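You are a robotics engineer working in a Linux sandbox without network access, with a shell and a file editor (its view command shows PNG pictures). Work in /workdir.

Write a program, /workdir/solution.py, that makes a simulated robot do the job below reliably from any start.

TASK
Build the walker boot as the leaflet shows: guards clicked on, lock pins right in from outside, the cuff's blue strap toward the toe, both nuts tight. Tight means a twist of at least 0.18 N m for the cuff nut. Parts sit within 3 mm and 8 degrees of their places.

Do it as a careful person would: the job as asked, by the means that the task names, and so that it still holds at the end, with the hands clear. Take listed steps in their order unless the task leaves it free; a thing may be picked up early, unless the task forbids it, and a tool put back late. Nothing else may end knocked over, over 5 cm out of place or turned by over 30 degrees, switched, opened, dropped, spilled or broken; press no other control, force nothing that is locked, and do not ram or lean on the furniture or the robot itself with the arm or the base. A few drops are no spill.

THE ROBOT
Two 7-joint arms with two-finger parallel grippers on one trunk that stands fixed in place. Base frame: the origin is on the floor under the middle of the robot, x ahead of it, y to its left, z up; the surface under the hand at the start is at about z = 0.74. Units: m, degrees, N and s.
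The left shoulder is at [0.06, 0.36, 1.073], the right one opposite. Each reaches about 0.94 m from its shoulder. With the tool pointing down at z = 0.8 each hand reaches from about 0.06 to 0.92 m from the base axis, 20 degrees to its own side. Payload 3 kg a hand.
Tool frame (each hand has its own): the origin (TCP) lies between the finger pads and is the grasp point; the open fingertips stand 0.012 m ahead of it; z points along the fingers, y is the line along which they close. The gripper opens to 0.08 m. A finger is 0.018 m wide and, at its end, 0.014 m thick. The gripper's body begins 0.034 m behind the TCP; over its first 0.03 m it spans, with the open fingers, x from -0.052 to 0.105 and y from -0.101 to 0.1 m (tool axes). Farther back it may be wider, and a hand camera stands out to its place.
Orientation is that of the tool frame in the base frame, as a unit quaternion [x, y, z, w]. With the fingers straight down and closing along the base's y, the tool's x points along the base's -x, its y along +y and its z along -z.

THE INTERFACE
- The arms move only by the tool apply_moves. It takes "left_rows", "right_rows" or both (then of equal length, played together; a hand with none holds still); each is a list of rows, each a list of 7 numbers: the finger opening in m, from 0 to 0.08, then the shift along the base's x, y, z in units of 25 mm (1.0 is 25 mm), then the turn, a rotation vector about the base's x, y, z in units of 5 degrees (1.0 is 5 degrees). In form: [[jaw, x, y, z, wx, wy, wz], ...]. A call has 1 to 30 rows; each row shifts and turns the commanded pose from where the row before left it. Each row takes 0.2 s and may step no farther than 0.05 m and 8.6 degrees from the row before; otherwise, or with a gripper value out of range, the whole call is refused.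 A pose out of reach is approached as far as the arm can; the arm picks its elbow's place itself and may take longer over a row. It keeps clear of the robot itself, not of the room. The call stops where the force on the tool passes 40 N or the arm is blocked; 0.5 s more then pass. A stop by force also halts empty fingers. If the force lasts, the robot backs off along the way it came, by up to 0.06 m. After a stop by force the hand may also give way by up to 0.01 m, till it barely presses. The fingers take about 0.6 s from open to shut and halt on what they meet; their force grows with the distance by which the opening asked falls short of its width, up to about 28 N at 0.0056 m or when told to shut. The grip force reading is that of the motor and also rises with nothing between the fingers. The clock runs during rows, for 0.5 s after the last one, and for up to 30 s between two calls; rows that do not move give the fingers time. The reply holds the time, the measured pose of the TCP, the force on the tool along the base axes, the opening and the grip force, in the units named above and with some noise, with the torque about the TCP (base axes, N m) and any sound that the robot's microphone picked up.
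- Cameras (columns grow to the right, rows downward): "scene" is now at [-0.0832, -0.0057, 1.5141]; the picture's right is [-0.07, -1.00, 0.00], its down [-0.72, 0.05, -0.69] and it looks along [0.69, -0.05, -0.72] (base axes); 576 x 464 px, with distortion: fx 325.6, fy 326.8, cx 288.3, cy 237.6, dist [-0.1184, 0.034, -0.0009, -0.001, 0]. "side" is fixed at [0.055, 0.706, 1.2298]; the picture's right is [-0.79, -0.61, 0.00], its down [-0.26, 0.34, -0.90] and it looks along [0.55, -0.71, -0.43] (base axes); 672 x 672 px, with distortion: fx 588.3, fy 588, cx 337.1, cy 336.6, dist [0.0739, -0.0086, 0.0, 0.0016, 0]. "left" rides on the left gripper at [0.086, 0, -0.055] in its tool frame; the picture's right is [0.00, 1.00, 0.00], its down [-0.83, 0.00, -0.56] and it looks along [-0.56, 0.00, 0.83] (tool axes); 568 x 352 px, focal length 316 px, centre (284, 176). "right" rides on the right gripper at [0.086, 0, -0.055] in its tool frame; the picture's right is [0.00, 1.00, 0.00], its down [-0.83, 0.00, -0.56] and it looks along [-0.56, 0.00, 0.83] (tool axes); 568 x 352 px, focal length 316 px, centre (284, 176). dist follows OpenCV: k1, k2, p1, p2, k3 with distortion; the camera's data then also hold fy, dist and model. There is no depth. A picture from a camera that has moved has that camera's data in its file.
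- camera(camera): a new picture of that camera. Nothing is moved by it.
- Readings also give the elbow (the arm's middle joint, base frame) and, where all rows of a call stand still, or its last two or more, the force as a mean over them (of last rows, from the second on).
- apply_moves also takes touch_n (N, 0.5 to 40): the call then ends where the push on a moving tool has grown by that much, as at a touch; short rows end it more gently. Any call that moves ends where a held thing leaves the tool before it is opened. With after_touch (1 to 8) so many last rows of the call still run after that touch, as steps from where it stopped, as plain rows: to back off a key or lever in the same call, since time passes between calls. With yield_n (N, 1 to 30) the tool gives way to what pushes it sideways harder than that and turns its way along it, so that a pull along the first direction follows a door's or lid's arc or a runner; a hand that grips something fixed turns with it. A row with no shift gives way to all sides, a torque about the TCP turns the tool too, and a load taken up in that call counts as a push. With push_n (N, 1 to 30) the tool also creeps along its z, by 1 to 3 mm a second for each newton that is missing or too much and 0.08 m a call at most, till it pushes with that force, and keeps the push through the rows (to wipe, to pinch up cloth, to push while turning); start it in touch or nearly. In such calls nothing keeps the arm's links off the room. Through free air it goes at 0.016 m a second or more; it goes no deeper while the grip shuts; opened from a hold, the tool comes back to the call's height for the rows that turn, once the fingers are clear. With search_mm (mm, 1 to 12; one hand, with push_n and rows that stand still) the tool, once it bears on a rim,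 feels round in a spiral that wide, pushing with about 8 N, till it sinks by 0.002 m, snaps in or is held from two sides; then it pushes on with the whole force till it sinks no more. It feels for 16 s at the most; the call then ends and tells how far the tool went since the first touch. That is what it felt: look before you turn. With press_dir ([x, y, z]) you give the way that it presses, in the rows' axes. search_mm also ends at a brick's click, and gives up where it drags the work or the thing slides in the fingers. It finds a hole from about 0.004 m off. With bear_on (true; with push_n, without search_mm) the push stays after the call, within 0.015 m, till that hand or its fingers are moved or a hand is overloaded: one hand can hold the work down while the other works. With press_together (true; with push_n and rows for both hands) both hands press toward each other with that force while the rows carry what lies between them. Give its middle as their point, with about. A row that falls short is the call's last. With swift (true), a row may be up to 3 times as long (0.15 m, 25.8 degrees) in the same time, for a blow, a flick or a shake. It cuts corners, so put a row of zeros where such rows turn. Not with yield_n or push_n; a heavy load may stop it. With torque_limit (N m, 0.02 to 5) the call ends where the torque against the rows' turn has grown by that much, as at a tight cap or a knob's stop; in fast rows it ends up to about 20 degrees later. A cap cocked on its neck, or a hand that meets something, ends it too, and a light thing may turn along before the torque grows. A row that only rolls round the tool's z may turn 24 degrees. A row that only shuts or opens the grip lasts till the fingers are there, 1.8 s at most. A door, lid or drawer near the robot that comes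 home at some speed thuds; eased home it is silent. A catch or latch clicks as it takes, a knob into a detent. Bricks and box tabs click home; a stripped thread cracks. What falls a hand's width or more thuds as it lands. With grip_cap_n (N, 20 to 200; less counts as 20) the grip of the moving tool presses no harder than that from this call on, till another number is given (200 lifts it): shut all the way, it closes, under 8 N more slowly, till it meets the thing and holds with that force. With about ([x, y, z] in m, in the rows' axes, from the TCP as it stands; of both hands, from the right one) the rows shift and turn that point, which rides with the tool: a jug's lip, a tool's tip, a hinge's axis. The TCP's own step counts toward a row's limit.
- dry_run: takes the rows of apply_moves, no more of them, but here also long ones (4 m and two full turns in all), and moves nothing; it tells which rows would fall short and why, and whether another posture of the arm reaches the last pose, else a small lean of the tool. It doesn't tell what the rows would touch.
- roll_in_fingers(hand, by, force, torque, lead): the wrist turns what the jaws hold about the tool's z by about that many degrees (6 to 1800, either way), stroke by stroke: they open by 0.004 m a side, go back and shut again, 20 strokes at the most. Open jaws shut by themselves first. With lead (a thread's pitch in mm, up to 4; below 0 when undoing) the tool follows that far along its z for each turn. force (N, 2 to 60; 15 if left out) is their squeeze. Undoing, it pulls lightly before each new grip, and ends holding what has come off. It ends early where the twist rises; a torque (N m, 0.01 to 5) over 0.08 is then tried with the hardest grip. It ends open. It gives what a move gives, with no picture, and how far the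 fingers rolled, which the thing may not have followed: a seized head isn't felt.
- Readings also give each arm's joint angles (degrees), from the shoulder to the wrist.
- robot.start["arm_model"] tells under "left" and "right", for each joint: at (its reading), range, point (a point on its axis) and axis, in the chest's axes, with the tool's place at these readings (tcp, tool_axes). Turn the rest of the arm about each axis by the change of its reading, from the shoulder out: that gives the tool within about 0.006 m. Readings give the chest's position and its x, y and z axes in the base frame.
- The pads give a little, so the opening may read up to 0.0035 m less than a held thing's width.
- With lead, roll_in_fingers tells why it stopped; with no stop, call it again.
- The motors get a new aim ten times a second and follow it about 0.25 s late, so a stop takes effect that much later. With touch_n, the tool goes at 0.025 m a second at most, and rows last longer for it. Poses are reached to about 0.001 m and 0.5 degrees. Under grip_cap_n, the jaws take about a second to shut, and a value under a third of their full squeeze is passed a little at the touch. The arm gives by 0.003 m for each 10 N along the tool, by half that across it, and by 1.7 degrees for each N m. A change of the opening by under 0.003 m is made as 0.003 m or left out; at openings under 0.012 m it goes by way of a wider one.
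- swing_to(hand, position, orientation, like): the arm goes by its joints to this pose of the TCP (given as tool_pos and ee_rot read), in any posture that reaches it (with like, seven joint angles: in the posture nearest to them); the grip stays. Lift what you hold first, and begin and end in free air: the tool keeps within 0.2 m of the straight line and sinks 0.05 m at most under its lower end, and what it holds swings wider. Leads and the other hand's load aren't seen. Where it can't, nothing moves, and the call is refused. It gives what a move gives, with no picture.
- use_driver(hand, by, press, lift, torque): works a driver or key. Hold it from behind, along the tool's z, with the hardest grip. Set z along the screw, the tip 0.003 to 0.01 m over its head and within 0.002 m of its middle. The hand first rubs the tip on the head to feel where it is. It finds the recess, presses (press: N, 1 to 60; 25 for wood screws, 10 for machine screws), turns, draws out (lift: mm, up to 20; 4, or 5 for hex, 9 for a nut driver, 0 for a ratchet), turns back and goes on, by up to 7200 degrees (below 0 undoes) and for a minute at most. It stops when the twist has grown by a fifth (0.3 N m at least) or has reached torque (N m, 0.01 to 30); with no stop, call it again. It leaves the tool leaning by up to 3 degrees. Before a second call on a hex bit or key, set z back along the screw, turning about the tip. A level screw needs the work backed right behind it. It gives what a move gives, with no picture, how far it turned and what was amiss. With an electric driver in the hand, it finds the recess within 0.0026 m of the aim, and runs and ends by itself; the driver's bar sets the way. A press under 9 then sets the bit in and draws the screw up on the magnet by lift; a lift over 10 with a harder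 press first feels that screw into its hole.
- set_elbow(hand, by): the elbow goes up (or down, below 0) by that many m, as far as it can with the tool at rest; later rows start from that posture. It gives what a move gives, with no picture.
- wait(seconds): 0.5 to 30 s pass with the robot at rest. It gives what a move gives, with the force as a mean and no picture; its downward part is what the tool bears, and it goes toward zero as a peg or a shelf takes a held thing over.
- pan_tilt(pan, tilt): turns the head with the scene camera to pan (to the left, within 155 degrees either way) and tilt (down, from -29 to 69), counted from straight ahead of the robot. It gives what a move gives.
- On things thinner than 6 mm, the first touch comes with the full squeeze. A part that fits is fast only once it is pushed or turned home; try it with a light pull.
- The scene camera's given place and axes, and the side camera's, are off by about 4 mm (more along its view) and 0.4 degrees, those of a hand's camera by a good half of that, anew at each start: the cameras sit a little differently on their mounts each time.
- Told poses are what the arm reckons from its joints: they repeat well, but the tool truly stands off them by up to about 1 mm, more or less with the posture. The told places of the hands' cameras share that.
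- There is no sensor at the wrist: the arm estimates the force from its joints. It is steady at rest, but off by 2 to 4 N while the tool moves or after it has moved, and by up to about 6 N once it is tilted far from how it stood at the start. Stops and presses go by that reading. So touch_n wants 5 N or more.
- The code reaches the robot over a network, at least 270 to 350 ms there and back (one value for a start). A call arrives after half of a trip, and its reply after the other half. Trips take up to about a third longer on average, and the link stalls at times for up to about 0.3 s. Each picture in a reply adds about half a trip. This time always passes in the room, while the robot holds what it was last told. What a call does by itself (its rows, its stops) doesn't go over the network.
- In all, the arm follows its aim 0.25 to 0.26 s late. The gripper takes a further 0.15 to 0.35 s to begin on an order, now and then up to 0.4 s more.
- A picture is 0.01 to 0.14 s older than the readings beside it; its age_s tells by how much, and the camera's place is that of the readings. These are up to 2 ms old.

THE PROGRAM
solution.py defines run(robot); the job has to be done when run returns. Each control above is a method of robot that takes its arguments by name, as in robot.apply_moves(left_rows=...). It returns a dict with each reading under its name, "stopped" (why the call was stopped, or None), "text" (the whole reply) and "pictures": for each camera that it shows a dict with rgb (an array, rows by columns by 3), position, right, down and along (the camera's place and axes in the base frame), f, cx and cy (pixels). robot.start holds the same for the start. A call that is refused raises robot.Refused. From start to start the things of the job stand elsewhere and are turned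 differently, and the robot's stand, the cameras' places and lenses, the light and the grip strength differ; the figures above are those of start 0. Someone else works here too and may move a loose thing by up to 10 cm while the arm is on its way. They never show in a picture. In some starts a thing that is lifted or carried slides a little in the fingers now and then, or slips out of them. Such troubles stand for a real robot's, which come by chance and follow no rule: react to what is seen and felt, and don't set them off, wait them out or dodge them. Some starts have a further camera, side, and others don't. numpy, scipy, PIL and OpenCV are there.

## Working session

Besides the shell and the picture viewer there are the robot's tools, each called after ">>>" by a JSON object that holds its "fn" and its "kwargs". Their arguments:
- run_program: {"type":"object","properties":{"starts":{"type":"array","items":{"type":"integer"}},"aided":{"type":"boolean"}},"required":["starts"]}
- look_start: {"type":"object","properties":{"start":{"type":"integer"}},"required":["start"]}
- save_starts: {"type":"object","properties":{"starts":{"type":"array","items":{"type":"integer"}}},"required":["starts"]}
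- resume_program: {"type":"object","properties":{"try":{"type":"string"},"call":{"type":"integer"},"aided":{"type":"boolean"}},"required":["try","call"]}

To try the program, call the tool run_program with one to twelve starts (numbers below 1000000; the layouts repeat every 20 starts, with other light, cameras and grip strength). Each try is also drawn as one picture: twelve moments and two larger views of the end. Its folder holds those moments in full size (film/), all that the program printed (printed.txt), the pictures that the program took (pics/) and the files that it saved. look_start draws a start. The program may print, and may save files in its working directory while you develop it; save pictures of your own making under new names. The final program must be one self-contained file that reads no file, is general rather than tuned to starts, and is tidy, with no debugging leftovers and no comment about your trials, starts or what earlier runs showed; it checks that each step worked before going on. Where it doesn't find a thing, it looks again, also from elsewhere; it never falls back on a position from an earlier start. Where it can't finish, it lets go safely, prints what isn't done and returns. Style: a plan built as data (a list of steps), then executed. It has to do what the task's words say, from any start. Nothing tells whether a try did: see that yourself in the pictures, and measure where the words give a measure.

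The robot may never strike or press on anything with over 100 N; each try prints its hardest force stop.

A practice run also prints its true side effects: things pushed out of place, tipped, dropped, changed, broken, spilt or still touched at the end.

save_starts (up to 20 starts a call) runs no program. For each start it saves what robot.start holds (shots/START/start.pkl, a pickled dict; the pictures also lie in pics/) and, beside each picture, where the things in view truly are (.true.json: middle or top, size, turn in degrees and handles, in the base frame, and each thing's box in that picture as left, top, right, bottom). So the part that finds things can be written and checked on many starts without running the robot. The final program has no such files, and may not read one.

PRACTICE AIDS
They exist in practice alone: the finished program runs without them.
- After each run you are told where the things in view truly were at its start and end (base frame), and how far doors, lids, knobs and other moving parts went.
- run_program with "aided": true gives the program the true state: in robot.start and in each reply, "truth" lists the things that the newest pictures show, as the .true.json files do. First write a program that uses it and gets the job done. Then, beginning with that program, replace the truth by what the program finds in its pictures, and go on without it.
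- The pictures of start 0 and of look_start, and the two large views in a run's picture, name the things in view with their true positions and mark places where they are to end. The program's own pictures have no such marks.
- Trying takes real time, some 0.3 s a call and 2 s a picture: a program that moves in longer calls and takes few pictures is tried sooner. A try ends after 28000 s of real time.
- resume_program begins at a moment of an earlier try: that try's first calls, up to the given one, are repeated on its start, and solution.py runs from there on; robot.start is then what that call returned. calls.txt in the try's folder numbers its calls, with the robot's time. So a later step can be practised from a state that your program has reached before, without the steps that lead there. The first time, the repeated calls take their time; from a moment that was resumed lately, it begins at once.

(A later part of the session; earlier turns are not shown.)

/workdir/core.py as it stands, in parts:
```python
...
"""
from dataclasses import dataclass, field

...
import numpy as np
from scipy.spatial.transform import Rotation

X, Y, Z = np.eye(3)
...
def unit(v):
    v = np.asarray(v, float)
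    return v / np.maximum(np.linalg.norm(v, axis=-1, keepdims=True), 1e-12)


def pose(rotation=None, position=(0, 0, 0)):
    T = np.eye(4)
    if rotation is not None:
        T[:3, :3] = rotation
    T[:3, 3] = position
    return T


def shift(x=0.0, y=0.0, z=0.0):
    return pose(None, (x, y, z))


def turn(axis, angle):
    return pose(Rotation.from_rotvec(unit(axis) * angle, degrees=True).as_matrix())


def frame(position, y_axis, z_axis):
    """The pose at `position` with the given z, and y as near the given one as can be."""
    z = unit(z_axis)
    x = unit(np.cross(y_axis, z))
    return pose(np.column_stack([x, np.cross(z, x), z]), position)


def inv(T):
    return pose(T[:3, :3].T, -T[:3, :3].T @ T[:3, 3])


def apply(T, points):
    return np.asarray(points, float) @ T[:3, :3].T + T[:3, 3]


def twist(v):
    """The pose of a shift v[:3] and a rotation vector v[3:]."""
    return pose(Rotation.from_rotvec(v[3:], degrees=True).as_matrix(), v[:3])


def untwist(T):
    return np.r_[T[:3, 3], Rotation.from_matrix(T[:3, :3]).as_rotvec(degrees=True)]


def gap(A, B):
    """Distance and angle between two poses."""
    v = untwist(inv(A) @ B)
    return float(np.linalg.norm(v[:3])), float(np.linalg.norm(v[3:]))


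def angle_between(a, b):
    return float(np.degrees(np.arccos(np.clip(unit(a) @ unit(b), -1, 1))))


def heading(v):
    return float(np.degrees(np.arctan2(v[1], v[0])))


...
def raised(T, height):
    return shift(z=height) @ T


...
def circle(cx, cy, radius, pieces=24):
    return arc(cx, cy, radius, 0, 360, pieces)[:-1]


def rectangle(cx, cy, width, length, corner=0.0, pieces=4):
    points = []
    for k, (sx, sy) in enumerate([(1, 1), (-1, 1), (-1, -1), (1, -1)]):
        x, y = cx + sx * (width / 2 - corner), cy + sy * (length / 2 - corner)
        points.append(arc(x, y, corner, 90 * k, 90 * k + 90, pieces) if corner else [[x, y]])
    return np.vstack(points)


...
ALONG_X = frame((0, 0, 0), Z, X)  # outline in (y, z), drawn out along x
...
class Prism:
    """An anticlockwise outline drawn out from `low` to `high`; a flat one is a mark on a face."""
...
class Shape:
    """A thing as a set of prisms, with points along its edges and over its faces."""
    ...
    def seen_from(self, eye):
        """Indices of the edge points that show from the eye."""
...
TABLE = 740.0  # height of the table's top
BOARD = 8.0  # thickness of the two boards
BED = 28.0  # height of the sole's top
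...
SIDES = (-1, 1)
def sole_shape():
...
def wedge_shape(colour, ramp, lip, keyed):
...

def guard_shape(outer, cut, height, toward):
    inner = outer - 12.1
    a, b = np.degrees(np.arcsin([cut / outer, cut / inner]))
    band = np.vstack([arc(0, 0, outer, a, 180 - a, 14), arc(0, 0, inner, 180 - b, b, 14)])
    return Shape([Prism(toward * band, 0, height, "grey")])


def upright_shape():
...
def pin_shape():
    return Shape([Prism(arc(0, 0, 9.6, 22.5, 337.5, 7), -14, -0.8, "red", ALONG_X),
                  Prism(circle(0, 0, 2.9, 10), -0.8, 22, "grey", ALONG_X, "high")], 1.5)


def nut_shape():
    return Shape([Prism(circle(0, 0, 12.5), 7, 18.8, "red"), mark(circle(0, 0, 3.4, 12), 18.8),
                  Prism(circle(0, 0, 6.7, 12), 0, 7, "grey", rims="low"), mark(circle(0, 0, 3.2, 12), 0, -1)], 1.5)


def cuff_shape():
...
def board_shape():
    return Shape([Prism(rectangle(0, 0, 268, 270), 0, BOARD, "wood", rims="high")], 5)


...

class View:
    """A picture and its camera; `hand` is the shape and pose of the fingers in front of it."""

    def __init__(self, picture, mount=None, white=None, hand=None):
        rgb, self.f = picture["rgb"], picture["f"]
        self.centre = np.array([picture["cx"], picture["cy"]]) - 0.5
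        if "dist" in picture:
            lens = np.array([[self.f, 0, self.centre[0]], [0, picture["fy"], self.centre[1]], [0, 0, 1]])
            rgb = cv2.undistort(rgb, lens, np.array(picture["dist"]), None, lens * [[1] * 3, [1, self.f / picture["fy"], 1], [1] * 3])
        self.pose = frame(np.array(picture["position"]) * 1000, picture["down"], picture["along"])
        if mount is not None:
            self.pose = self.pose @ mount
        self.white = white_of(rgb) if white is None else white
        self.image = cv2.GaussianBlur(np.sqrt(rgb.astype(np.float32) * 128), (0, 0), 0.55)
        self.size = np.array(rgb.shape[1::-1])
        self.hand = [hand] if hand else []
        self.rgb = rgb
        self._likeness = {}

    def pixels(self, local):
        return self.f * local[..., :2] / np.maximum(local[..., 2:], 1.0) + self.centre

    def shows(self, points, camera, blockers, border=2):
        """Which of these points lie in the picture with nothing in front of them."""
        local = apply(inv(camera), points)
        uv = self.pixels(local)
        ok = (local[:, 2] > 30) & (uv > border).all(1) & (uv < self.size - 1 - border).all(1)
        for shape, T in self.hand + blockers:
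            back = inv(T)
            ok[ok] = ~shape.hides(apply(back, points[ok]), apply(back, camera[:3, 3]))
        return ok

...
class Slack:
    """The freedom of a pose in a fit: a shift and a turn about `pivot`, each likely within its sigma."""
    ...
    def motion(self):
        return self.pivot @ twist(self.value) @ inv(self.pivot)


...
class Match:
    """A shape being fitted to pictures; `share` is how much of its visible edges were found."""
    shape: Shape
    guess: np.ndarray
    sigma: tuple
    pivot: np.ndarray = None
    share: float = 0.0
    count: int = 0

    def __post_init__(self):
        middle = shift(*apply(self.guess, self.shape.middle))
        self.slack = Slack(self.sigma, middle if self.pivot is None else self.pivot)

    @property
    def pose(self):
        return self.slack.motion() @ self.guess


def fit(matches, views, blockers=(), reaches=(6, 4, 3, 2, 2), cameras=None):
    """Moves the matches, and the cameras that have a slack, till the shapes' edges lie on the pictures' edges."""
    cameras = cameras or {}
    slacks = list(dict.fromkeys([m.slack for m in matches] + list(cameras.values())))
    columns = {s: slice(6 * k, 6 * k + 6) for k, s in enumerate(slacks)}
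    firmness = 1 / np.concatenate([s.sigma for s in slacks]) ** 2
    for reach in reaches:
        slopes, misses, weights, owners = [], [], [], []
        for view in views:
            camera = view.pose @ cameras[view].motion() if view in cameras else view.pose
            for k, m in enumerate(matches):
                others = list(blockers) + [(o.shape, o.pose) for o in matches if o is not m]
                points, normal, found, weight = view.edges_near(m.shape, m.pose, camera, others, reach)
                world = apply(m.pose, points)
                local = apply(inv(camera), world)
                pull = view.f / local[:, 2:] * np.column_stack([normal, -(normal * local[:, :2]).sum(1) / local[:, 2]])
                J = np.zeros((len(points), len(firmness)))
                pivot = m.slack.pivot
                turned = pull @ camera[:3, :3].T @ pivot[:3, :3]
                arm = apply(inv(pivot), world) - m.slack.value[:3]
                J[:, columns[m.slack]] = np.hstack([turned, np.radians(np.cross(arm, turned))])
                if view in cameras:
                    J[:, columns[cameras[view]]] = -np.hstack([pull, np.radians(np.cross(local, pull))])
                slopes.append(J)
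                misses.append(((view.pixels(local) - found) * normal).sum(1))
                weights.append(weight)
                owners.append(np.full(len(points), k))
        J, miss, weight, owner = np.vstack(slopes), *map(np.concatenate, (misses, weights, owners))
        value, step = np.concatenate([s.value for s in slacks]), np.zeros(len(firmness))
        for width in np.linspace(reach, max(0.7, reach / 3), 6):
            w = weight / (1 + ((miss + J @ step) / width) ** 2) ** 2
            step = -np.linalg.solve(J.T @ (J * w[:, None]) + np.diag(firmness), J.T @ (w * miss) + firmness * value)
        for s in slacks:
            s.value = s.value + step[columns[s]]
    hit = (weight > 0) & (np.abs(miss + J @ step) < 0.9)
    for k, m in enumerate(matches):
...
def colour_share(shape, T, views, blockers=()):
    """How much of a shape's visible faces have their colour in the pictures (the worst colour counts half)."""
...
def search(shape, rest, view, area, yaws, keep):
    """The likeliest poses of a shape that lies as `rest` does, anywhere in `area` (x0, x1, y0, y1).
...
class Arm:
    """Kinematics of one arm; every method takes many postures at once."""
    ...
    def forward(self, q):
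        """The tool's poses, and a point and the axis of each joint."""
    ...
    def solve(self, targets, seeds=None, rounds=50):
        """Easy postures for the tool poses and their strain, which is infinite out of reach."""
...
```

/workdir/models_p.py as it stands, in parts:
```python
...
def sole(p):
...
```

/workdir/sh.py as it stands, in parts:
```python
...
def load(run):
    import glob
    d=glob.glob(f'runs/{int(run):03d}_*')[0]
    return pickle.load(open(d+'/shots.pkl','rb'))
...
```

View /workdir/v/a.png

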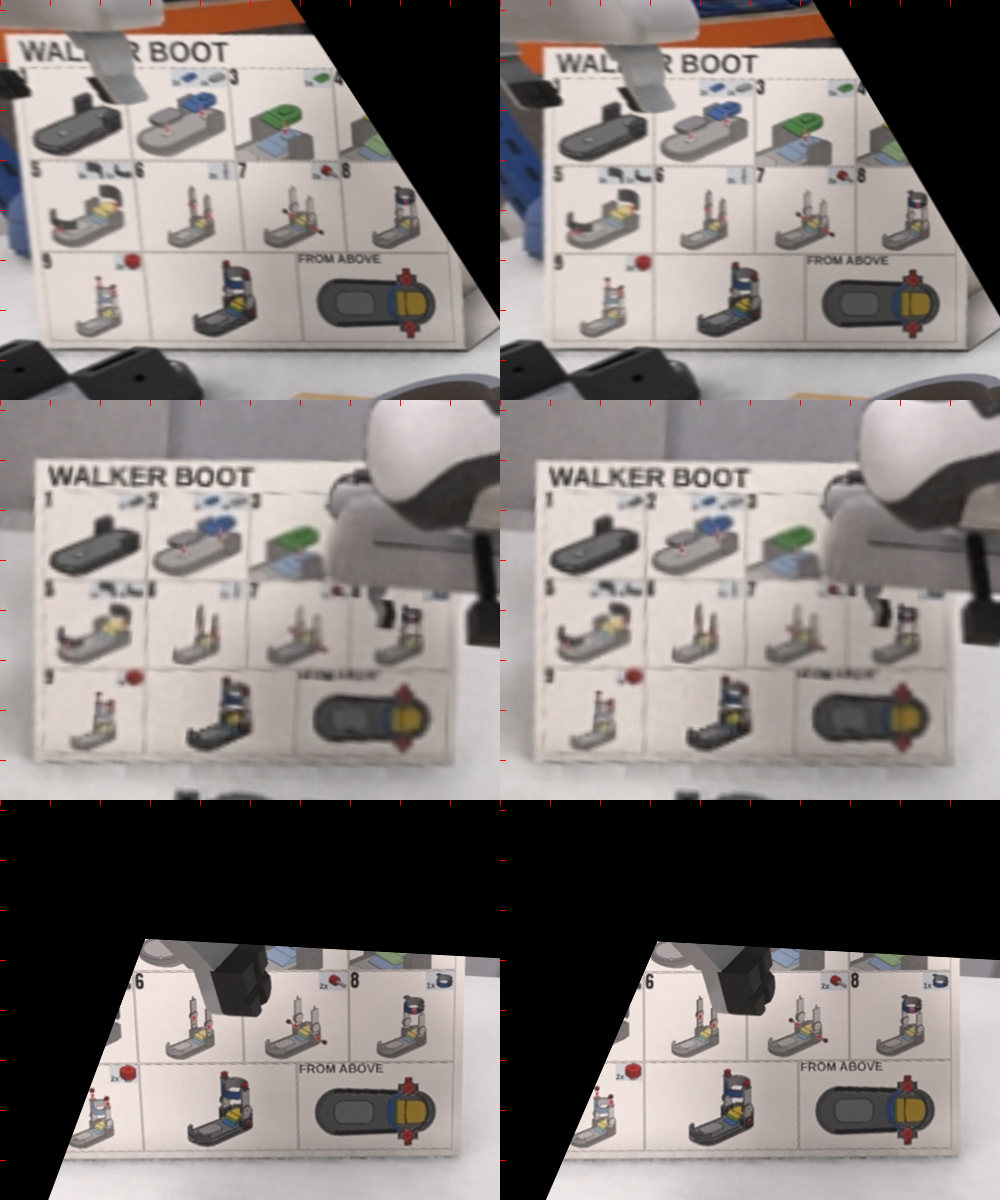

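```bash
cd /workdir
python3 - <<'E'
import re
p='/workdir/src/c_models.py'
s=open(p).read()
s=s.rstrip()+'''


def leaflet_shape():
    lean = shift(z=2.6) @ turn(X, 62)
    panels = [(x, y, 101.5) for x in (-152.3, -50.8, 50.8, 152.3) for y in (140, 228)]
    panels += [(-152.3, 52, 101.5), (-27, 52, 149), (125.2, 52, 155.5)]
    return Shape([Prism(rectangle(0, 148.5, 420, 297), -3, 0, "grey", lean, "high")]
                 + [mark(rectangle(x, y, width, 88), 0, 1, lean) for x, y, width in panels], 6)


'''
s=s.replace('''def guard_shape(''','''def cushion_shape():
    return Shape([Prism(rectangle(0, 0, 56.2, 92, 20.4, 6), 0, 10, "grey")])


def guard_shape(''')
open(p,'w').write(s)

p='/workdir/src/a_base.py'
s=open(p).read()
s=s.replace('''from scipy.spatial.transform import Rotation
''','''from scipy.spatial import cKDTree
from scipy.spatial.transform import Rotation
''')
s=s.rstrip()+'''


def backed(tool, distance):
    return tool @ shift(z=-distance)


def line(A, B, step, turn_step):
    """Poses that lead straight from A to B, without A."""
    distance, angle = gap(A, B)
    n = max(1, int(np.ceil(distance / step)), int(np.ceil(angle / turn_step)))
    change = untwist(inv(A) @ B)
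    return [A @ twist(change * (k + 1) / n) for k in range(n)]


class Trouble(Exception):
    """Something did not go as planned; the step is tried again."""


'''
open(p,'w').write(s)

p='/workdir/src/d_vision.py'
s=open(p).read()
s=s.replace('''    """A picture and its camera; `hand` is the shape and pose of the fingers in front of it."""

    def __init__(self, picture, mount=None, white=None, hand=None):''','''    """A picture and its camera; `hands` are the shapes and poses of the hands in front of it."""

    def __init__(self, picture, white=None):''')
s=s.replace('''        self.pose = frame(np.array(picture["position"]) * 1000, picture["down"], picture["along"])
        if mount is not None:
            self.pose = self.pose @ mount
''','''        self.told = self.pose = camera_pose(picture)
''')
s=s.replace('self.hand = [hand] if hand else []','self.hands = []').replace('self.hand + blockers','self.hands + blockers')
s=s.replace('''class View:''','''def camera_pose(picture):
    return frame(np.array(picture["position"]) * 1000, picture["down"], picture["along"])


class View:''')
s=s.replace('''    """A shape being fitted to pictures; `share` is how much of its visible edges were found."""
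    shape: Shape
    guess: np.ndarray
    sigma: tuple
    pivot: np.ndarray = None
    share: float = 0.0
    count: int = 0

    def __post_init__(self):
        middle = shift(*apply(self.guess, self.shape.middle))
        self.slack = Slack(self.sigma, middle if self.pivot is None else self.pivot)
''','''    """A shape being fitted to pictures, and how many of its edge points each picture should show and does show."""
    shape: Shape
    guess: np.ndarray
    slack: Slack
    tally: dict = field(default_factory=dict)

    @classmethod
    def free(cls, shape, guess, sigma):
        return cls(shape, guess, Slack(sigma, shift(*apply(guess, shape.middle))))

    def share(self, *views):
        due, found = np.sum([self.tally[view] for view in views or self.tally], 0)
        return float(found / (due + 5))
''')
s=s.replace('''                owners.append(np.full(len(points), k))
        J, miss, weight, owner = np.vstack(slopes), *map(np.concatenate, (misses, weights, owners))''','''                owners.append((m, view))
        J, miss, weight = np.vstack(slopes), np.concatenate(misses), np.concatenate(weights)''')
s=s.replace('for k, m in enumerate(matches):\n                others','for m in matches:\n                others')
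s=s.replace('''    for k, m in enumerate(matches):
        m.count = int((owner == k).sum())
        m.share = float(hit[owner == k].sum() / (m.count + 5))
''','''    for (m, view), hits in zip(owners, np.split(hit, np.cumsum([len(w) for w in weights]))):
        m.tally[view] = len(hits), int(hits.sum())
''')
open(p,'w').write(s)
E
cat > src/f_hand.py <<'E'
# ---------------------------------------------------------------- the hands

DOWN = turn(Y, 180)  # fingers down, camera toward the robot
HAND_BOXES = np.array([  # opposite corners in the tool frame; the last two are the camera's rod and the camera
    [[-23, -103, -60], [23, 103, -34]], [[-32, -103, -110], [32, 103, -60]], [[-53, -17, -82], [-20, 17, -45]],
    [[-50, -50, -290], [50, 50, -107]], [[-75, -75, -152], [0, 75, -110]],
    [[25, -8, -102], [80, 8, -62]], [[72, -17, -85], [111, 17, -48]]], float)
HAND_CORNERS = np.array([np.where(high, box[1], box[0]) for box in HAND_BOXES for high in np.ndindex(2, 2, 2)])
TIP, PAD = 12.0, 9.0  # how far a fingertip stands ahead of the tool's origin, and half its width


def hand_gaps(tool, opening, cloud):
    """How far the fingers, and the rest of the hand, keep from the points and the table."""
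    p = apply(inv(tool), cloud)
    p = p[(np.abs(p - [20, 0, -140]) < [140, 150, 200]).all(1)]
    outside = np.maximum(0, np.maximum(HAND_BOXES[:, 0] - p[:, None], p[:, None] - HAND_BOXES[:, 1]))
    body = min(np.sqrt((outside ** 2).sum(2).min(initial=2500)), apply(tool, HAND_CORNERS)[:, 2].min() - TABLE)
    x, y, z = np.abs(p[:, 0]), np.abs(p[:, 1]) - opening / 2, p[:, 2]
    faces = [x - np.interp(z, [-34, -6], [11, PAD]), y - np.interp(z, [-24, -6], [26, 14.4]), -y, z - TIP, -34 - z]
    return np.max(faces, 0).min(initial=50), body


@cache
def hand_shape(opening, whole):
    """The fingers, or the whole hand, as something that hides things from a camera."""
    profile = np.array([[-1, TIP + 1.5], [-1, -36], [28, -36], [28, -23], [16, -4], [16, TIP + 1.5]])
    fingers = [Prism(profile + [opening / 2, 0], -PAD - 2, PAD + 2, "", turn(Z, a) @ ALONG_X) for a in (0, 180)]
    boxes = [Prism(rectangle(*box.mean(0)[:2], *(box[1] - box[0])[:2]), *box[:, 2]) for box in HAND_BOXES]
    return Shape(fingers + (boxes if whole else []), 6)


class Hand:
    """One arm with its gripper and camera. `aim` is the pose it was last told to take."""

    def __init__(self, robot, name, side):
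        self.robot, self.name, self.side = robot, name, side
        start = robot.start
        chest = frame(np.array(start["chest position"]) * 1000, *start["chest axes"][1:])
        self.arm = Arm(start["arm_model"][name], chest)
        self.read(start)
        self.aim, self.jaw = self.pose, 80.0
        self.told_mount = inv(self.pose) @ camera_pose(start["pictures"][name])
        self.mount_error, self.white = pose(), None
        self.load, self.hold = None, None  # the part it holds, and that part's pose in the tool frame

    def read(self, reply):
        rotation = Rotation.from_quat(reply[f"{self.name}_ee_rot"]).as_matrix()
        self.pose = pose(rotation, np.array(reply[f"{self.name}_tool_pos"]) * 1000)
        self.joints = np.array(reply[f"{self.name}_joint angles"])
        self.width = reply[f"{self.name}_grip_width"] * 1000
        self.force = np.array(reply.get(f"{self.name}_mean force", reply[f"{self.name}_force"]))
        self.reply = reply

    def rows(self, poses):
        rows = []
        for last, T in zip([self.aim, *poses], poses):
            spin = Rotation.from_matrix(T[:3, :3] @ last[:3, :3].T).as_rotvec(degrees=True)
            rows.append([float(v) for v in (self.jaw / 1000, *(T - last)[:3, 3] / 25, *spin / 5)])
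        return rows

    def follow(self, poses, **options):
        """Goes through the poses; tells why it stopped early, if it did."""
        for k in range(0, len(poses), 30):
            part = poses[k:k + 30]
            self.read(self.robot.apply_moves(**{f"{self.name}_rows": self.rows(part)}, **options))
            self.aim = part[-1]
            log(f"   {self.name} rows {len(part)} {options} -> {self.pose[:3, 3].round(1)} off {(self.pose - self.aim)[:3, 3].round(1)} F {self.force} w {self.width:.1f} {self.reply['stopped'] or ''} {sounds(self.reply)}")  #DBG
            distance, angle = gap(self.aim, self.pose)
            if self.reply["stopped"] or "push_n" in options or distance > 6 or angle > 4:
                self.aim = self.pose if angle > 1 else pose(self.aim[:3, :3], self.pose[:3, 3])
                return self.reply["stopped"] or "it ended off its aim"
        return None

    def move(self, target, step=20.0, **options):
        return self.follow(line(self.aim, target, step, 5), **options)

    def go(self, target, step=20.0):
        """A straight move through free air."""
        stop = self.move(target, step)
        if stop:
            raise Trouble(f"the {self.name} hand was stopped: {stop}")

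    def swing(self, target, joints):
        quaternion = Rotation.from_matrix(target[:3, :3]).as_quat()
        self.read(self.robot.swing_to(hand=self.name, position=list(target[:3, 3] / 1000),
                                      orientation=list(quaternion), like=[float(q) for q in joints]))
        self.aim = target
        log(f"   {self.name} swing -> {self.pose[:3, 3].round(1)} q {self.joints.round()} dq {np.abs(self.joints - joints).max():.0f} {self.reply['stopped'] or ''} {sounds(self.reply)}")  #DBG

    def set_jaw(self, opening):
        self.jaw = float(np.clip(opening, 0, 80))
        self.follow([self.aim] * 4)

    def sight(self, point, distance, yaw, lean=0.0, roll=0.0):
        """The tool pose from which the camera has the point in clear view at that distance."""
        tool = turn(Z, yaw) @ DOWN @ turn(X, roll) @ turn(Y, lean)
        return shift(*(point - apply(tool @ self.told_mount, distance * unit([0, -0.08, 1])))) @ tool

    def look(self):
        view = View(self.robot.camera(camera=self.name)["pictures"][self.name], self.white)
        view.pose = view.told @ self.mount_error
        self.pose = view.told @ inv(self.told_mount)
        view.hands = [(hand_shape(round(self.width), False), self.pose)]
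        return view


E
sed -i 's/^from dataclasses import dataclass, field$/from dataclasses import dataclass, field\nfrom functools import cache/' src/a_base.py
cat > src/g_parts.py <<'E'
# ---------------------------------------------------------------- the parts

@dataclass(eq=False)
class Grip:
    """A way to hold a part: the tool's pose in the part's frame."""
    pose: np.ndarray
    width: float
    cost: float = 0.0
    spare: float = 12.0  # how much wider the fingers open to come around it


@dataclass(eq=False)
class Kind:
    name: str
    shape: Shape
    grips: list = ()
    twins: list = (pose(),)  # turns that leave it as it was
    rest: np.ndarray = field(default_factory=pose)  # how it lies on its board
    yaws: tuple = tuple(range(0, 360, 6))


@dataclass(eq=False)
class Part:
    kind: Kind
    pose: np.ndarray
    seat: np.ndarray = None  # its pose in the sole's frame, once it is on the boot


def pinches(tip, closing, width, tilts=(0, -12, 12, -24, 24), cost=0.0, spare=12.0):
    """Grips from above, with the camera on either side, whose fingertips reach down to `tip`."""
    grips = []
    for tilt in tilts:
        for sign in SIDES:
            tool = frame((0, 0, 0), sign * np.asarray(closing), -Z) @ turn(Y, tilt)
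            tool[:3, 3] = tip - TIP * tool[:3, 2] + Z * PAD * abs(tool[2, 0])
            grips.append(Grip(tool, width, cost + abs(tilt) / 12, spare))
    return grips


def wall_pinches(inner, outer, height, angles, **options):
    """Grips on a round wall; `angles` gives each place's angle and cost."""
    outward = {turn(Z, angle)[:3, 0].tobytes(): cost for angle, cost in angles}
    return [grip for angle, cost in angles for out in [turn(Z, angle)[:3, 0]]
            for grip in pinches(out * (inner + outer) / 2 + Z * height, out, outer - inner, cost=cost, **options)]


def bar_grips():
    return [Grip(frame((3, 0, 116), Y, -X) @ turn(Y, tilt), 31.8, abs(abs(tilt) - 42) / 15)
            for tilt in (-30, -36, -42, -48, 30, 36, 42, 48)] + [
            Grip(frame((3, 0, 116), -Y, -X) @ turn(Y, tilt), 31.8, abs(abs(tilt) - 42) / 15)
            for tilt in (-30, -36, -42, -48, 30, 36, 42, 48)]


def pin_grips():
    grips = []
    for tilt in (0, 15, 25, 35, 45):
        for sign in SIDES:
            tool = frame((0, 0, 0), sign * Y, turn(Y, -tilt)[:3, :3] @ -Z)
            reach = np.abs(tool[:3, [0, 2]]) @ [PAD, TIP]
            tool[:3, 3] = -1.5 - reach[0], 0, reach[2] - 7.5
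            grips.append(Grip(tool, 18.0, abs(tilt - 25) / 15))
    return grips


HALF_TURN = [pose(), turn(Z, 180)]
SOLE = Kind("sole", sole_shape())
BOARD_KIND = Kind("board", board_shape(), yaws=tuple(range(0, 90, 3)))
LEAFLET = Kind("leaflet", leaflet_shape(), yaws=tuple(range(-130, -50, 3)))
LONG_WEDGE = Kind("long wedge", wedge_shape("blue", -36.8, -61.8, True), pinches((0, -50, 1), X, 56))
MIDDLE_WEDGE = Kind("middle wedge", wedge_shape("green", -27.9, -47, True), pinches((0, -8, 6.3), X, 56, (0,)))
SHORT_WEDGE = Kind("short wedge", wedge_shape("yellow", -23.9, -42, False), pinches((0, -6, 2.5), X, 56))
CUSHION = Kind("cushion", cushion_shape(), pinches((0, 0, 2), X, 56), HALF_TURN, yaws=tuple(range(0, 180, 6)))
HEEL_GUARD = Kind("heel guard", guard_shape(51.9, 18, 39.9, 1), wall_pinches(39.8, 51.9, 34, [(90, 0)], tilts=(0,)))
TOE_GUARD = Kind("toe guard", guard_shape(57.9, 11.8, 25.9, -1), wall_pinches(45.8, 57.9, 13, [(270, 0)]))
UPRIGHT = Kind("upright", upright_shape(), bar_grips(), HALF_TURN, shift(z=16) @ turn(Y, -90))
PIN = Kind("lock pin", pin_shape(), pin_grips(), [turn(X, a) for a in range(-30, 31, 5)], shift(z=9))
CUFF = Kind("cuff", cuff_shape(), wall_pinches(42, 49.9, 24, [(90, 0), (60, 0.5), (120, 0.5)])
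            + wall_pinches(44, 49.9, 16, [(270, 0.3), (245, 0.8), (295, 0.8)]))
NUT = Kind("nut", nut_shape(), [g for a in range(0, 180, 30) for g in pinches((0, 0, 6), turn(Z, a)[:3, 0], 25, (0,))],
           [turn(Z, a) for a in range(0, 360, 30)], yaws=(0,))
STOCK = {LONG_WEDGE: 1, MIDDLE_WEDGE: 1, SHORT_WEDGE: 1, CUFF: 1, UPRIGHT: 2, NUT: 2, PIN: 2, CUSHION: 1,
         HEEL_GUARD: 1, TOE_GUARD: 1}


E
sed -i '/outward = {turn/d' src/g_parts.py
cat > dev_head.py <<'E'
import pickle as _pk, time as _tm, re as _re, os as _os
np.set_printoptions(precision=2, suppress=True, linewidth=200)
_LOG = None
_T0 = _tm.time()
_SHOTS = []
def log(*a):
    global _LOG
    if _LOG is None: _LOG = open('o.txt', 'w')
    print(*a, file=_LOG, flush=True)
def sounds(reply):
    t = reply.get('text', '')
    return ' | '.join(l.strip() for l in t.split('\n') if _re.search('sound|click|thud|crack|heard|micro|slid|left the', l, _re.I))
def show(tag, views, items, cameras=None):
    """saves pictures with the shapes' edges on them"""
    _os.makedirs('dbg', exist_ok=True)
    for v in views:
        cam = v.pose @ cameras[v].motion() if cameras and v in cameras else v.pose
        im = cv2.resize((255 * (v.rgb[..., ::-1] / 255.) ** 0.8).astype(np.uint8), None, fx=2, fy=2, interpolation=cv2.INTER_CUBIC)
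        for k, (shape, T) in enumerate(items):
            i = shape.seen_from(apply(inv(T), cam[:3, 3]))
            w = apply(T, shape.points[i]); w = w[v.shows(w, cam, [x for j, x in enumerate(items) if j != k])]
            for u in v.pixels(apply(inv(cam), w)):
                cv2.circle(im, tuple(np.round(((u + .5) * 2 - .5) * 8).astype(int)), 6, [(0, 255, 0), (255, 0, 255), (0, 200, 255), (255, 255, 0)][k % 4], -1, cv2.LINE_AA, 3)
        if v.size[0] == 568: im = cv2.rotate(im, cv2.ROTATE_180)
        n = len(_SHOTS); _SHOTS.append(tag)
        cv2.putText(im, f'{n} {tag}', (5, im.shape[0] - 8), 0, 0.8, (0, 0, 255), 2)
        cv2.imwrite(f'dbg/{n:03d}.jpg', im); log(f'   [dbg {n} {tag}]')
def dump(name, x):
    _pk.dump(x, open(name + '.pkl', 'wb'))
def fmt(T):
    return f'({T[0,3]:.1f},{T[1,3]:.1f},{T[2,3]:.1f}) yaw {heading(T[:3,0]):.1f} tilt {angle_between(T[:3,2], Z):.1f}'


E
cat > mkcore.sh <<'E'
#!/bin/sh
cd /workdir
cat src/a_*.py dev_head.py src/[b-z]_*.py > core.py
E
cat > src/h_bench.py <<'E'
# ---------------------------------------------------------------- the workbench

STANDING = (10, 10, 1.0, 0.3, 0.3, 10)  # how far the pose of a thing flat on the table may be off
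LYING = (10, 10, 3, 3, 3, 10)  # likewise a part that may lie partly on a board
CAMERA = (0.4, 0.4, 0.4, 0.06, 0.06, 0.06)  # likewise a hand's camera, once its mount is known
MOUNT = (3, 3, 3, 0.4, 0.4, 0.4)
AREA = (280, 880, -720, 720)  # where things are looked for


class Bench:
    """What is known of the things on the table, and how the hands move among them."""

    def __init__(self, robot):
        self.robot = robot
        self.left, self.right = self.hands = Hand(robot, "left", 1), Hand(robot, "right", -1)
        self.sole, self.boards, self.parts = None, [], []

    def other(self, hand):
        return self.right if hand is self.left else self.left

    def pose_of(self, part):
        for hand in self.hands:
            if hand.load is part:
                return hand.pose @ hand.hold
        return part.pose if part.seat is None else self.sole.pose @ part.seat

    def solids(self, *without):
        return [(p.kind.shape, self.pose_of(p)) for p in self.parts if p not in without]

    def cloud(self, *without):
        return np.vstack([np.zeros((0, 3))] + [apply(T, shape.cloud) for shape, T in self.solids(*without)])

    # ---- moving

    def travel(self, hand, target, joints=None):
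        """Takes a hand up, across at the lowest free height, and down to the target."""
        arm, other = hand.arm, self.other(hand)
        if joints is None:
            (joints,), (strain,) = arm.solve([target])
            if np.isinf(strain):
                raise Trouble(f"a pose is out of the {hand.name} hand's reach")
        cloud = np.vstack([self.cloud(hand.load), apply(other.pose, hand_shape(round(other.width), True).skin)])
        tree = cKDTree(cloud)
        carried = apply(hand.hold, hand.load.kind.shape.cloud[::5]) if hand.load else np.zeros((1, 3))
        count = 2 + int(max(gap(hand.aim, target)[0] / 25, np.abs(joints - hand.joints).max() / 5))
        shares = np.linspace(0, 1, count)[:, None]
        postures = hand.joints + (joints - hand.joints) * shares
        across = arm.forward(postures)[0]
        across[0], across[-1] = hand.aim, target
        across[:, :3, 3] = hand.aim[:3, 3] + (target - hand.aim)[:3, 3] * shares

        def free(T):
            points = apply(T, carried)
            return min(*hand_gaps(T, hand.width, cloud), tree.query(points)[0].min(), points[:, 2].min() - TABLE) > 20

        for height in np.arange(TABLE + 40, TABLE + 420, 15):
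            across[:, 2, 3] = np.maximum(across[:, 2, 3], height)
            if all(free(T) for T in across):
                break
        else:
            raise Trouble(f"the {hand.name} hand finds no free way")
        path = []
        for T in across:
            path += line(path[-1] if path else hand.aim, T, 30, 6)
        log(f"  travel {hand.name} h {height - TABLE:.0f} rows {len(path)} to {target[:3, 3].round()}")  #DBG
        stop = hand.follow(path)
        if stop:
            raise Trouble(f"the {hand.name} hand was stopped: {stop}")
        hand.swing(across[-1], arm.solve(across[-1:], joints)[0][0])
        if gap(hand.aim, target)[0] > 0.1:
            hand.go(target, 25)

    def park(self, hand):
        self.travel(hand, shift(380, hand.side * 430, TABLE + 330) @ DOWN)

    # ---- finding things

    def spot(self, kind, views, area=AREA, count=1, level=TABLE + BOARD, sigma=LYING):
        """Looks for things of a kind that aren't known yet; gives the best with their marks."""
        shape, blockers = kind.shape, self.solids()
        guesses = []
        for view in views:
            corners = view.footprint(level)
            part = np.clip(np.column_stack([corners.min(0), corners.max(0)]), *np.reshape(area, (2, 2)).T[..., None])
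            if (part[:, 1] - part[:, 0]).min() > 20:
                guesses += search(shape, raised(kind.rest, level), view, part.ravel(), kind.yaws, 2 + count)
        tried, found = [], []
        for score, T in sorted(guesses, key=lambda g: -g[0]):
            if len(tried) < 3 + 2 * count and all(d > 6 or a > 10 for d, a in (gap(T, U) for U in tried)):
                tried.append(T)
                match = Match.free(shape, T, sigma)
                fit([match], views, blockers, (4, 3, 2, 2))
                found.append((match.share() * colour_share(shape, match.pose, views, blockers), match.pose))
                log(f"     {kind.name} search {score:.2f} share {match.share():.2f} mark {found[-1][0]:.2f} {fmt(match.pose)}")  #DBG
        best = []
        for mark, T in sorted(found, key=lambda f: -f[0]):
            if all(np.linalg.norm(apply(T, shape.middle) - apply(U, shape.middle)) > 20 for _, U in best):
                best.append((mark, T))
        return best[:count]

    def survey(self):
        """Finds the sole, measures how the cameras sit on the hands, and finds everything else."""
        views = {hand: [] for hand in self.hands}
        for hand in self.hands:
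            for x, y in ((480, 130), (660, 130), (660, 420), (480, 420)):
                self.travel(hand, hand.sight(np.array([x, hand.side * y, TABLE]), 430, 0, 12))
                views[hand].append(hand.look())
            hand.white = np.median([view.white for view in views[hand]], 0)
            for view in views[hand]:
                view.white = hand.white
        scene = View(self.robot.camera(camera="scene")["pictures"]["scene"])
        everything = views[self.left] + views[self.right]
        middle = everything[:2] + everything[4:6]
        (mark, T), = self.spot(LEAFLET, [scene], (500, 1000, -350, 350), level=TABLE, sigma=STANDING)
        self.parts.append(Part(LEAFLET, T))
        (mark, T), = self.spot(SOLE, middle, (300, 850, -350, 350), level=TABLE, sigma=STANDING)
        self.sole = Part(SOLE, T)
        self.parts.append(self.sole)
        self.calibrate(views)
        for side, hand in ((1, self.left), (-1, self.right)):
            area = (*AREA[:2], *sorted((side * -60, side * 700)))
            (mark, T), = self.spot(BOARD_KIND, views[hand], area, level=TABLE, sigma=STANDING)
            self.parts.append(Part(BOARD_KIND, T))
            self.boards.append(T)
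        for kind, count in STOCK.items():
            hand = self.left if kind in (CUFF, UPRIGHT, NUT, PIN) else self.right
            area = (*AREA[:2], *sorted((hand.side * -100, hand.side * 720)))
            self.parts += [Part(kind, T) for mark, T in self.spot(kind, views[hand], area, count)]
        for p in self.parts: log(p.kind.name, fmt(p.pose), apply(p.pose, p.kind.shape.middle).round(1))  #DBG
        show('survey', [scene] + everything, self.solids())  #DBG

    def calibrate(self, views):
        """Fits the sole and both cameras' mounts to pictures of the sole from several sides."""
        centre = apply(self.sole.pose, (0, 20, BED))
        close = {hand: [] for hand in self.hands}
        for hand in self.hands:
            for distance, yaw, lean, roll in ((270, 0, -10, 0), (240, -50, 0, 0), (260, -95, 10, 0), (210, -50, 25, 10),
                                              (260, 20, 10, 20), (180, -20, 0, 0)):
                target = hand.sight(centre, distance, hand.side * yaw, lean, hand.side * roll)
                (joints,), (strain,) = hand.arm.solve([target])
                log('  calib', hand.name, yaw, round(strain, 1), hand_gaps(target, 80, self.cloud()))  #DBG
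                if strain < 5 and min(hand_gaps(target, 80, self.cloud())) > 30:
                    self.travel(hand, target, joints)
                    close[hand].append(hand.look())
            self.park(hand)
        mounts = {hand: Slack(MOUNT) for hand in self.hands}
        cameras = {view: mounts[hand] for hand in self.hands for view in views[hand] + close[hand]}
        match = Match.free(SOLE.shape, self.sole.pose, STANDING)
        fit([match], list(cameras), self.solids(self.sole), (6, 6, 4, 3, 2, 2), cameras)
        self.sole.pose = match.pose
        show('calib', close[self.left] + close[self.right], [(SOLE.shape, match.pose)], cameras)  #DBG
        for hand in self.hands:
            hand.mount_error = mounts[hand].motion()
            log('mount', hand.name, mounts[hand].value, [round(match.share(v), 2) for v in views[hand] + close[hand]])  #DBG
            for view in views[hand]:
                view.pose = view.told @ hand.mount_error


E
python3 - <<'E'
p='/workdir/src/d_vision.py'
s=open(p).read()
s=s.replace('''    def shows(self,''','''    def footprint(self, level):
        """Where the picture's corners lie on a level plane, as far as 1 m away."""
        corners = np.array([[0, 0], [1, 0], [0, 1], [1, 1]]) * self.size
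        rays = unit(np.column_stack([(corners - self.centre) / self.f, np.ones(4)])) @ self.pose[:3, :3].T
        drop = self.pose[2, 3] - level
        return self.pose[:2, 3] + rays[:, :2] * drop / np.maximum(-rays[:, 2:], drop / 1000)

    def shows(self,''')
open(p,'w').write(s)
E
cat > mk.sh <<'E'
#!/bin/sh
# dev build: core + given main file
cd /workdir; sh mkcore.sh; cat core.py $1 > solution.py; python3 -c "import ast;ast.parse(open('solution.py').read())"
E
cat > m1.py <<'E'
def run(robot):
    b = Bench(robot)
    b.survey()
    log('real', _tm.time() - _T0)
E
sh mk.sh m1.py; time python3 -c "import solution"; python3 -c "
import pickle;d=pickle.load(open('shots/0/start.pkl','rb'));print(d.keys())"
```

```text
dict_keys(['stopped', 'text', 'time_s', 'left_tool_pos', 'left_ee_rot', 'left_force', 'left_wrist_torque', 'left_grip_width', 'left_finger_force', 'left_joint angles', 'left_elbow', 'right_tool_pos', 'right_ee_rot', 'right_force', 'right_wrist_torque', 'right_grip_width', 'right_finger_force', 'right_joint angles', 'right_elbow', 'chest position', 'chest axes', 'head pan, tilt', 'pictures', 'arm_model'])
real	0m0.503s
user	0m0.600s
sys	0m0.025s
```

>>> {"fn": "run_program", "kwargs": {"starts": [0]}}

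```text
start 0: the program ran to its end; ended at 87 s after 47 calls; force stops 0; side effects: none; picture: runs/008_start0/film.png
truly, at the start (base frame, m): boot sole middle [0.627, -0.055, 0.773], turned -75.0 degrees; long heel wedge middle [0.518, -0.408, 0.755], turned -106.0 degrees; middle heel wedge middle [0.529, -0.51, 0.755], turned 53.0 degrees; short heel wedge middle [0.548, -0.313, 0.753], turned -88.0 degrees; forefoot cushion middle [0.68, -0.307, 0.753], turned -88.0 degrees; calf cuff middle [0.675, 0.314, 0.77], turned -96.0 degrees; boot upright middle [0.498, 0.316, 0.764], turned -33.0 degrees; lock pin middle [0.484, 0.176, 0.757], turned -96.0 degrees; boot upright middle [0.566, 0.309, 0.764], turned -33.0 degrees; lock pin middle [0.552, 0.17, 0.757], turned -96.0 degrees; toe guard middle [0.722, -0.446, 0.761], turned -88.0 degrees; heel guard middle [0.645, -0.448, 0.768], turned -88.0 degrees; cuff nut middle [0.636, 0.191, 0.757], turned 174.0 degrees; cuff nut middle [0.69, 0.185, 0.757], turned 174.0 degrees; boot left board middle [0.598, 0.27, 0.75], turned -96.0 degrees; boot right board middle [0.618, -0.401, 0.744], turned -88.0 degrees
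truly, at the end (base frame, m): boot sole middle [0.627, -0.055, 0.773], turned -75.0 degrees; long heel wedge middle [0.518, -0.408, 0.755], turned -106.0 degrees; middle heel wedge middle [0.529, -0.51, 0.755], turned 53.0 degrees; short heel wedge middle [0.548, -0.313, 0.753], turned -88.0 degrees; forefoot cushion middle [0.68, -0.307, 0.753], turned -88.0 degrees; calf cuff middle [0.675, 0.314, 0.77], turned -96.0 degrees; boot upright middle [0.498, 0.316, 0.764], turned -33.0 degrees; lock pin middle [0.484, 0.176, 0.757], turned -96.0 degrees; boot upright middle [0.566, 0.309, 0.764], turned -33.0 degrees; lock pin middle [0.552, 0.17, 0.757], turned -96.0 degrees; toe guard middle [0.722, -0.446, 0.761], turned -88.0 degrees; heel guard middle [0.645, -0.448, 0.768], turned -88.0 degrees; cuff nut middle [0.636, 0.191, 0.757], turned 174.0 degrees; cuff nut middle [0.69, 0.185, 0.757], turned 174.0 degrees; boot right board middle [0.618, -0.401, 0.744], turned -88.0 degrees; boot left board middle [0.598, 0.27, 0.75], turned -96.0 degrees
```

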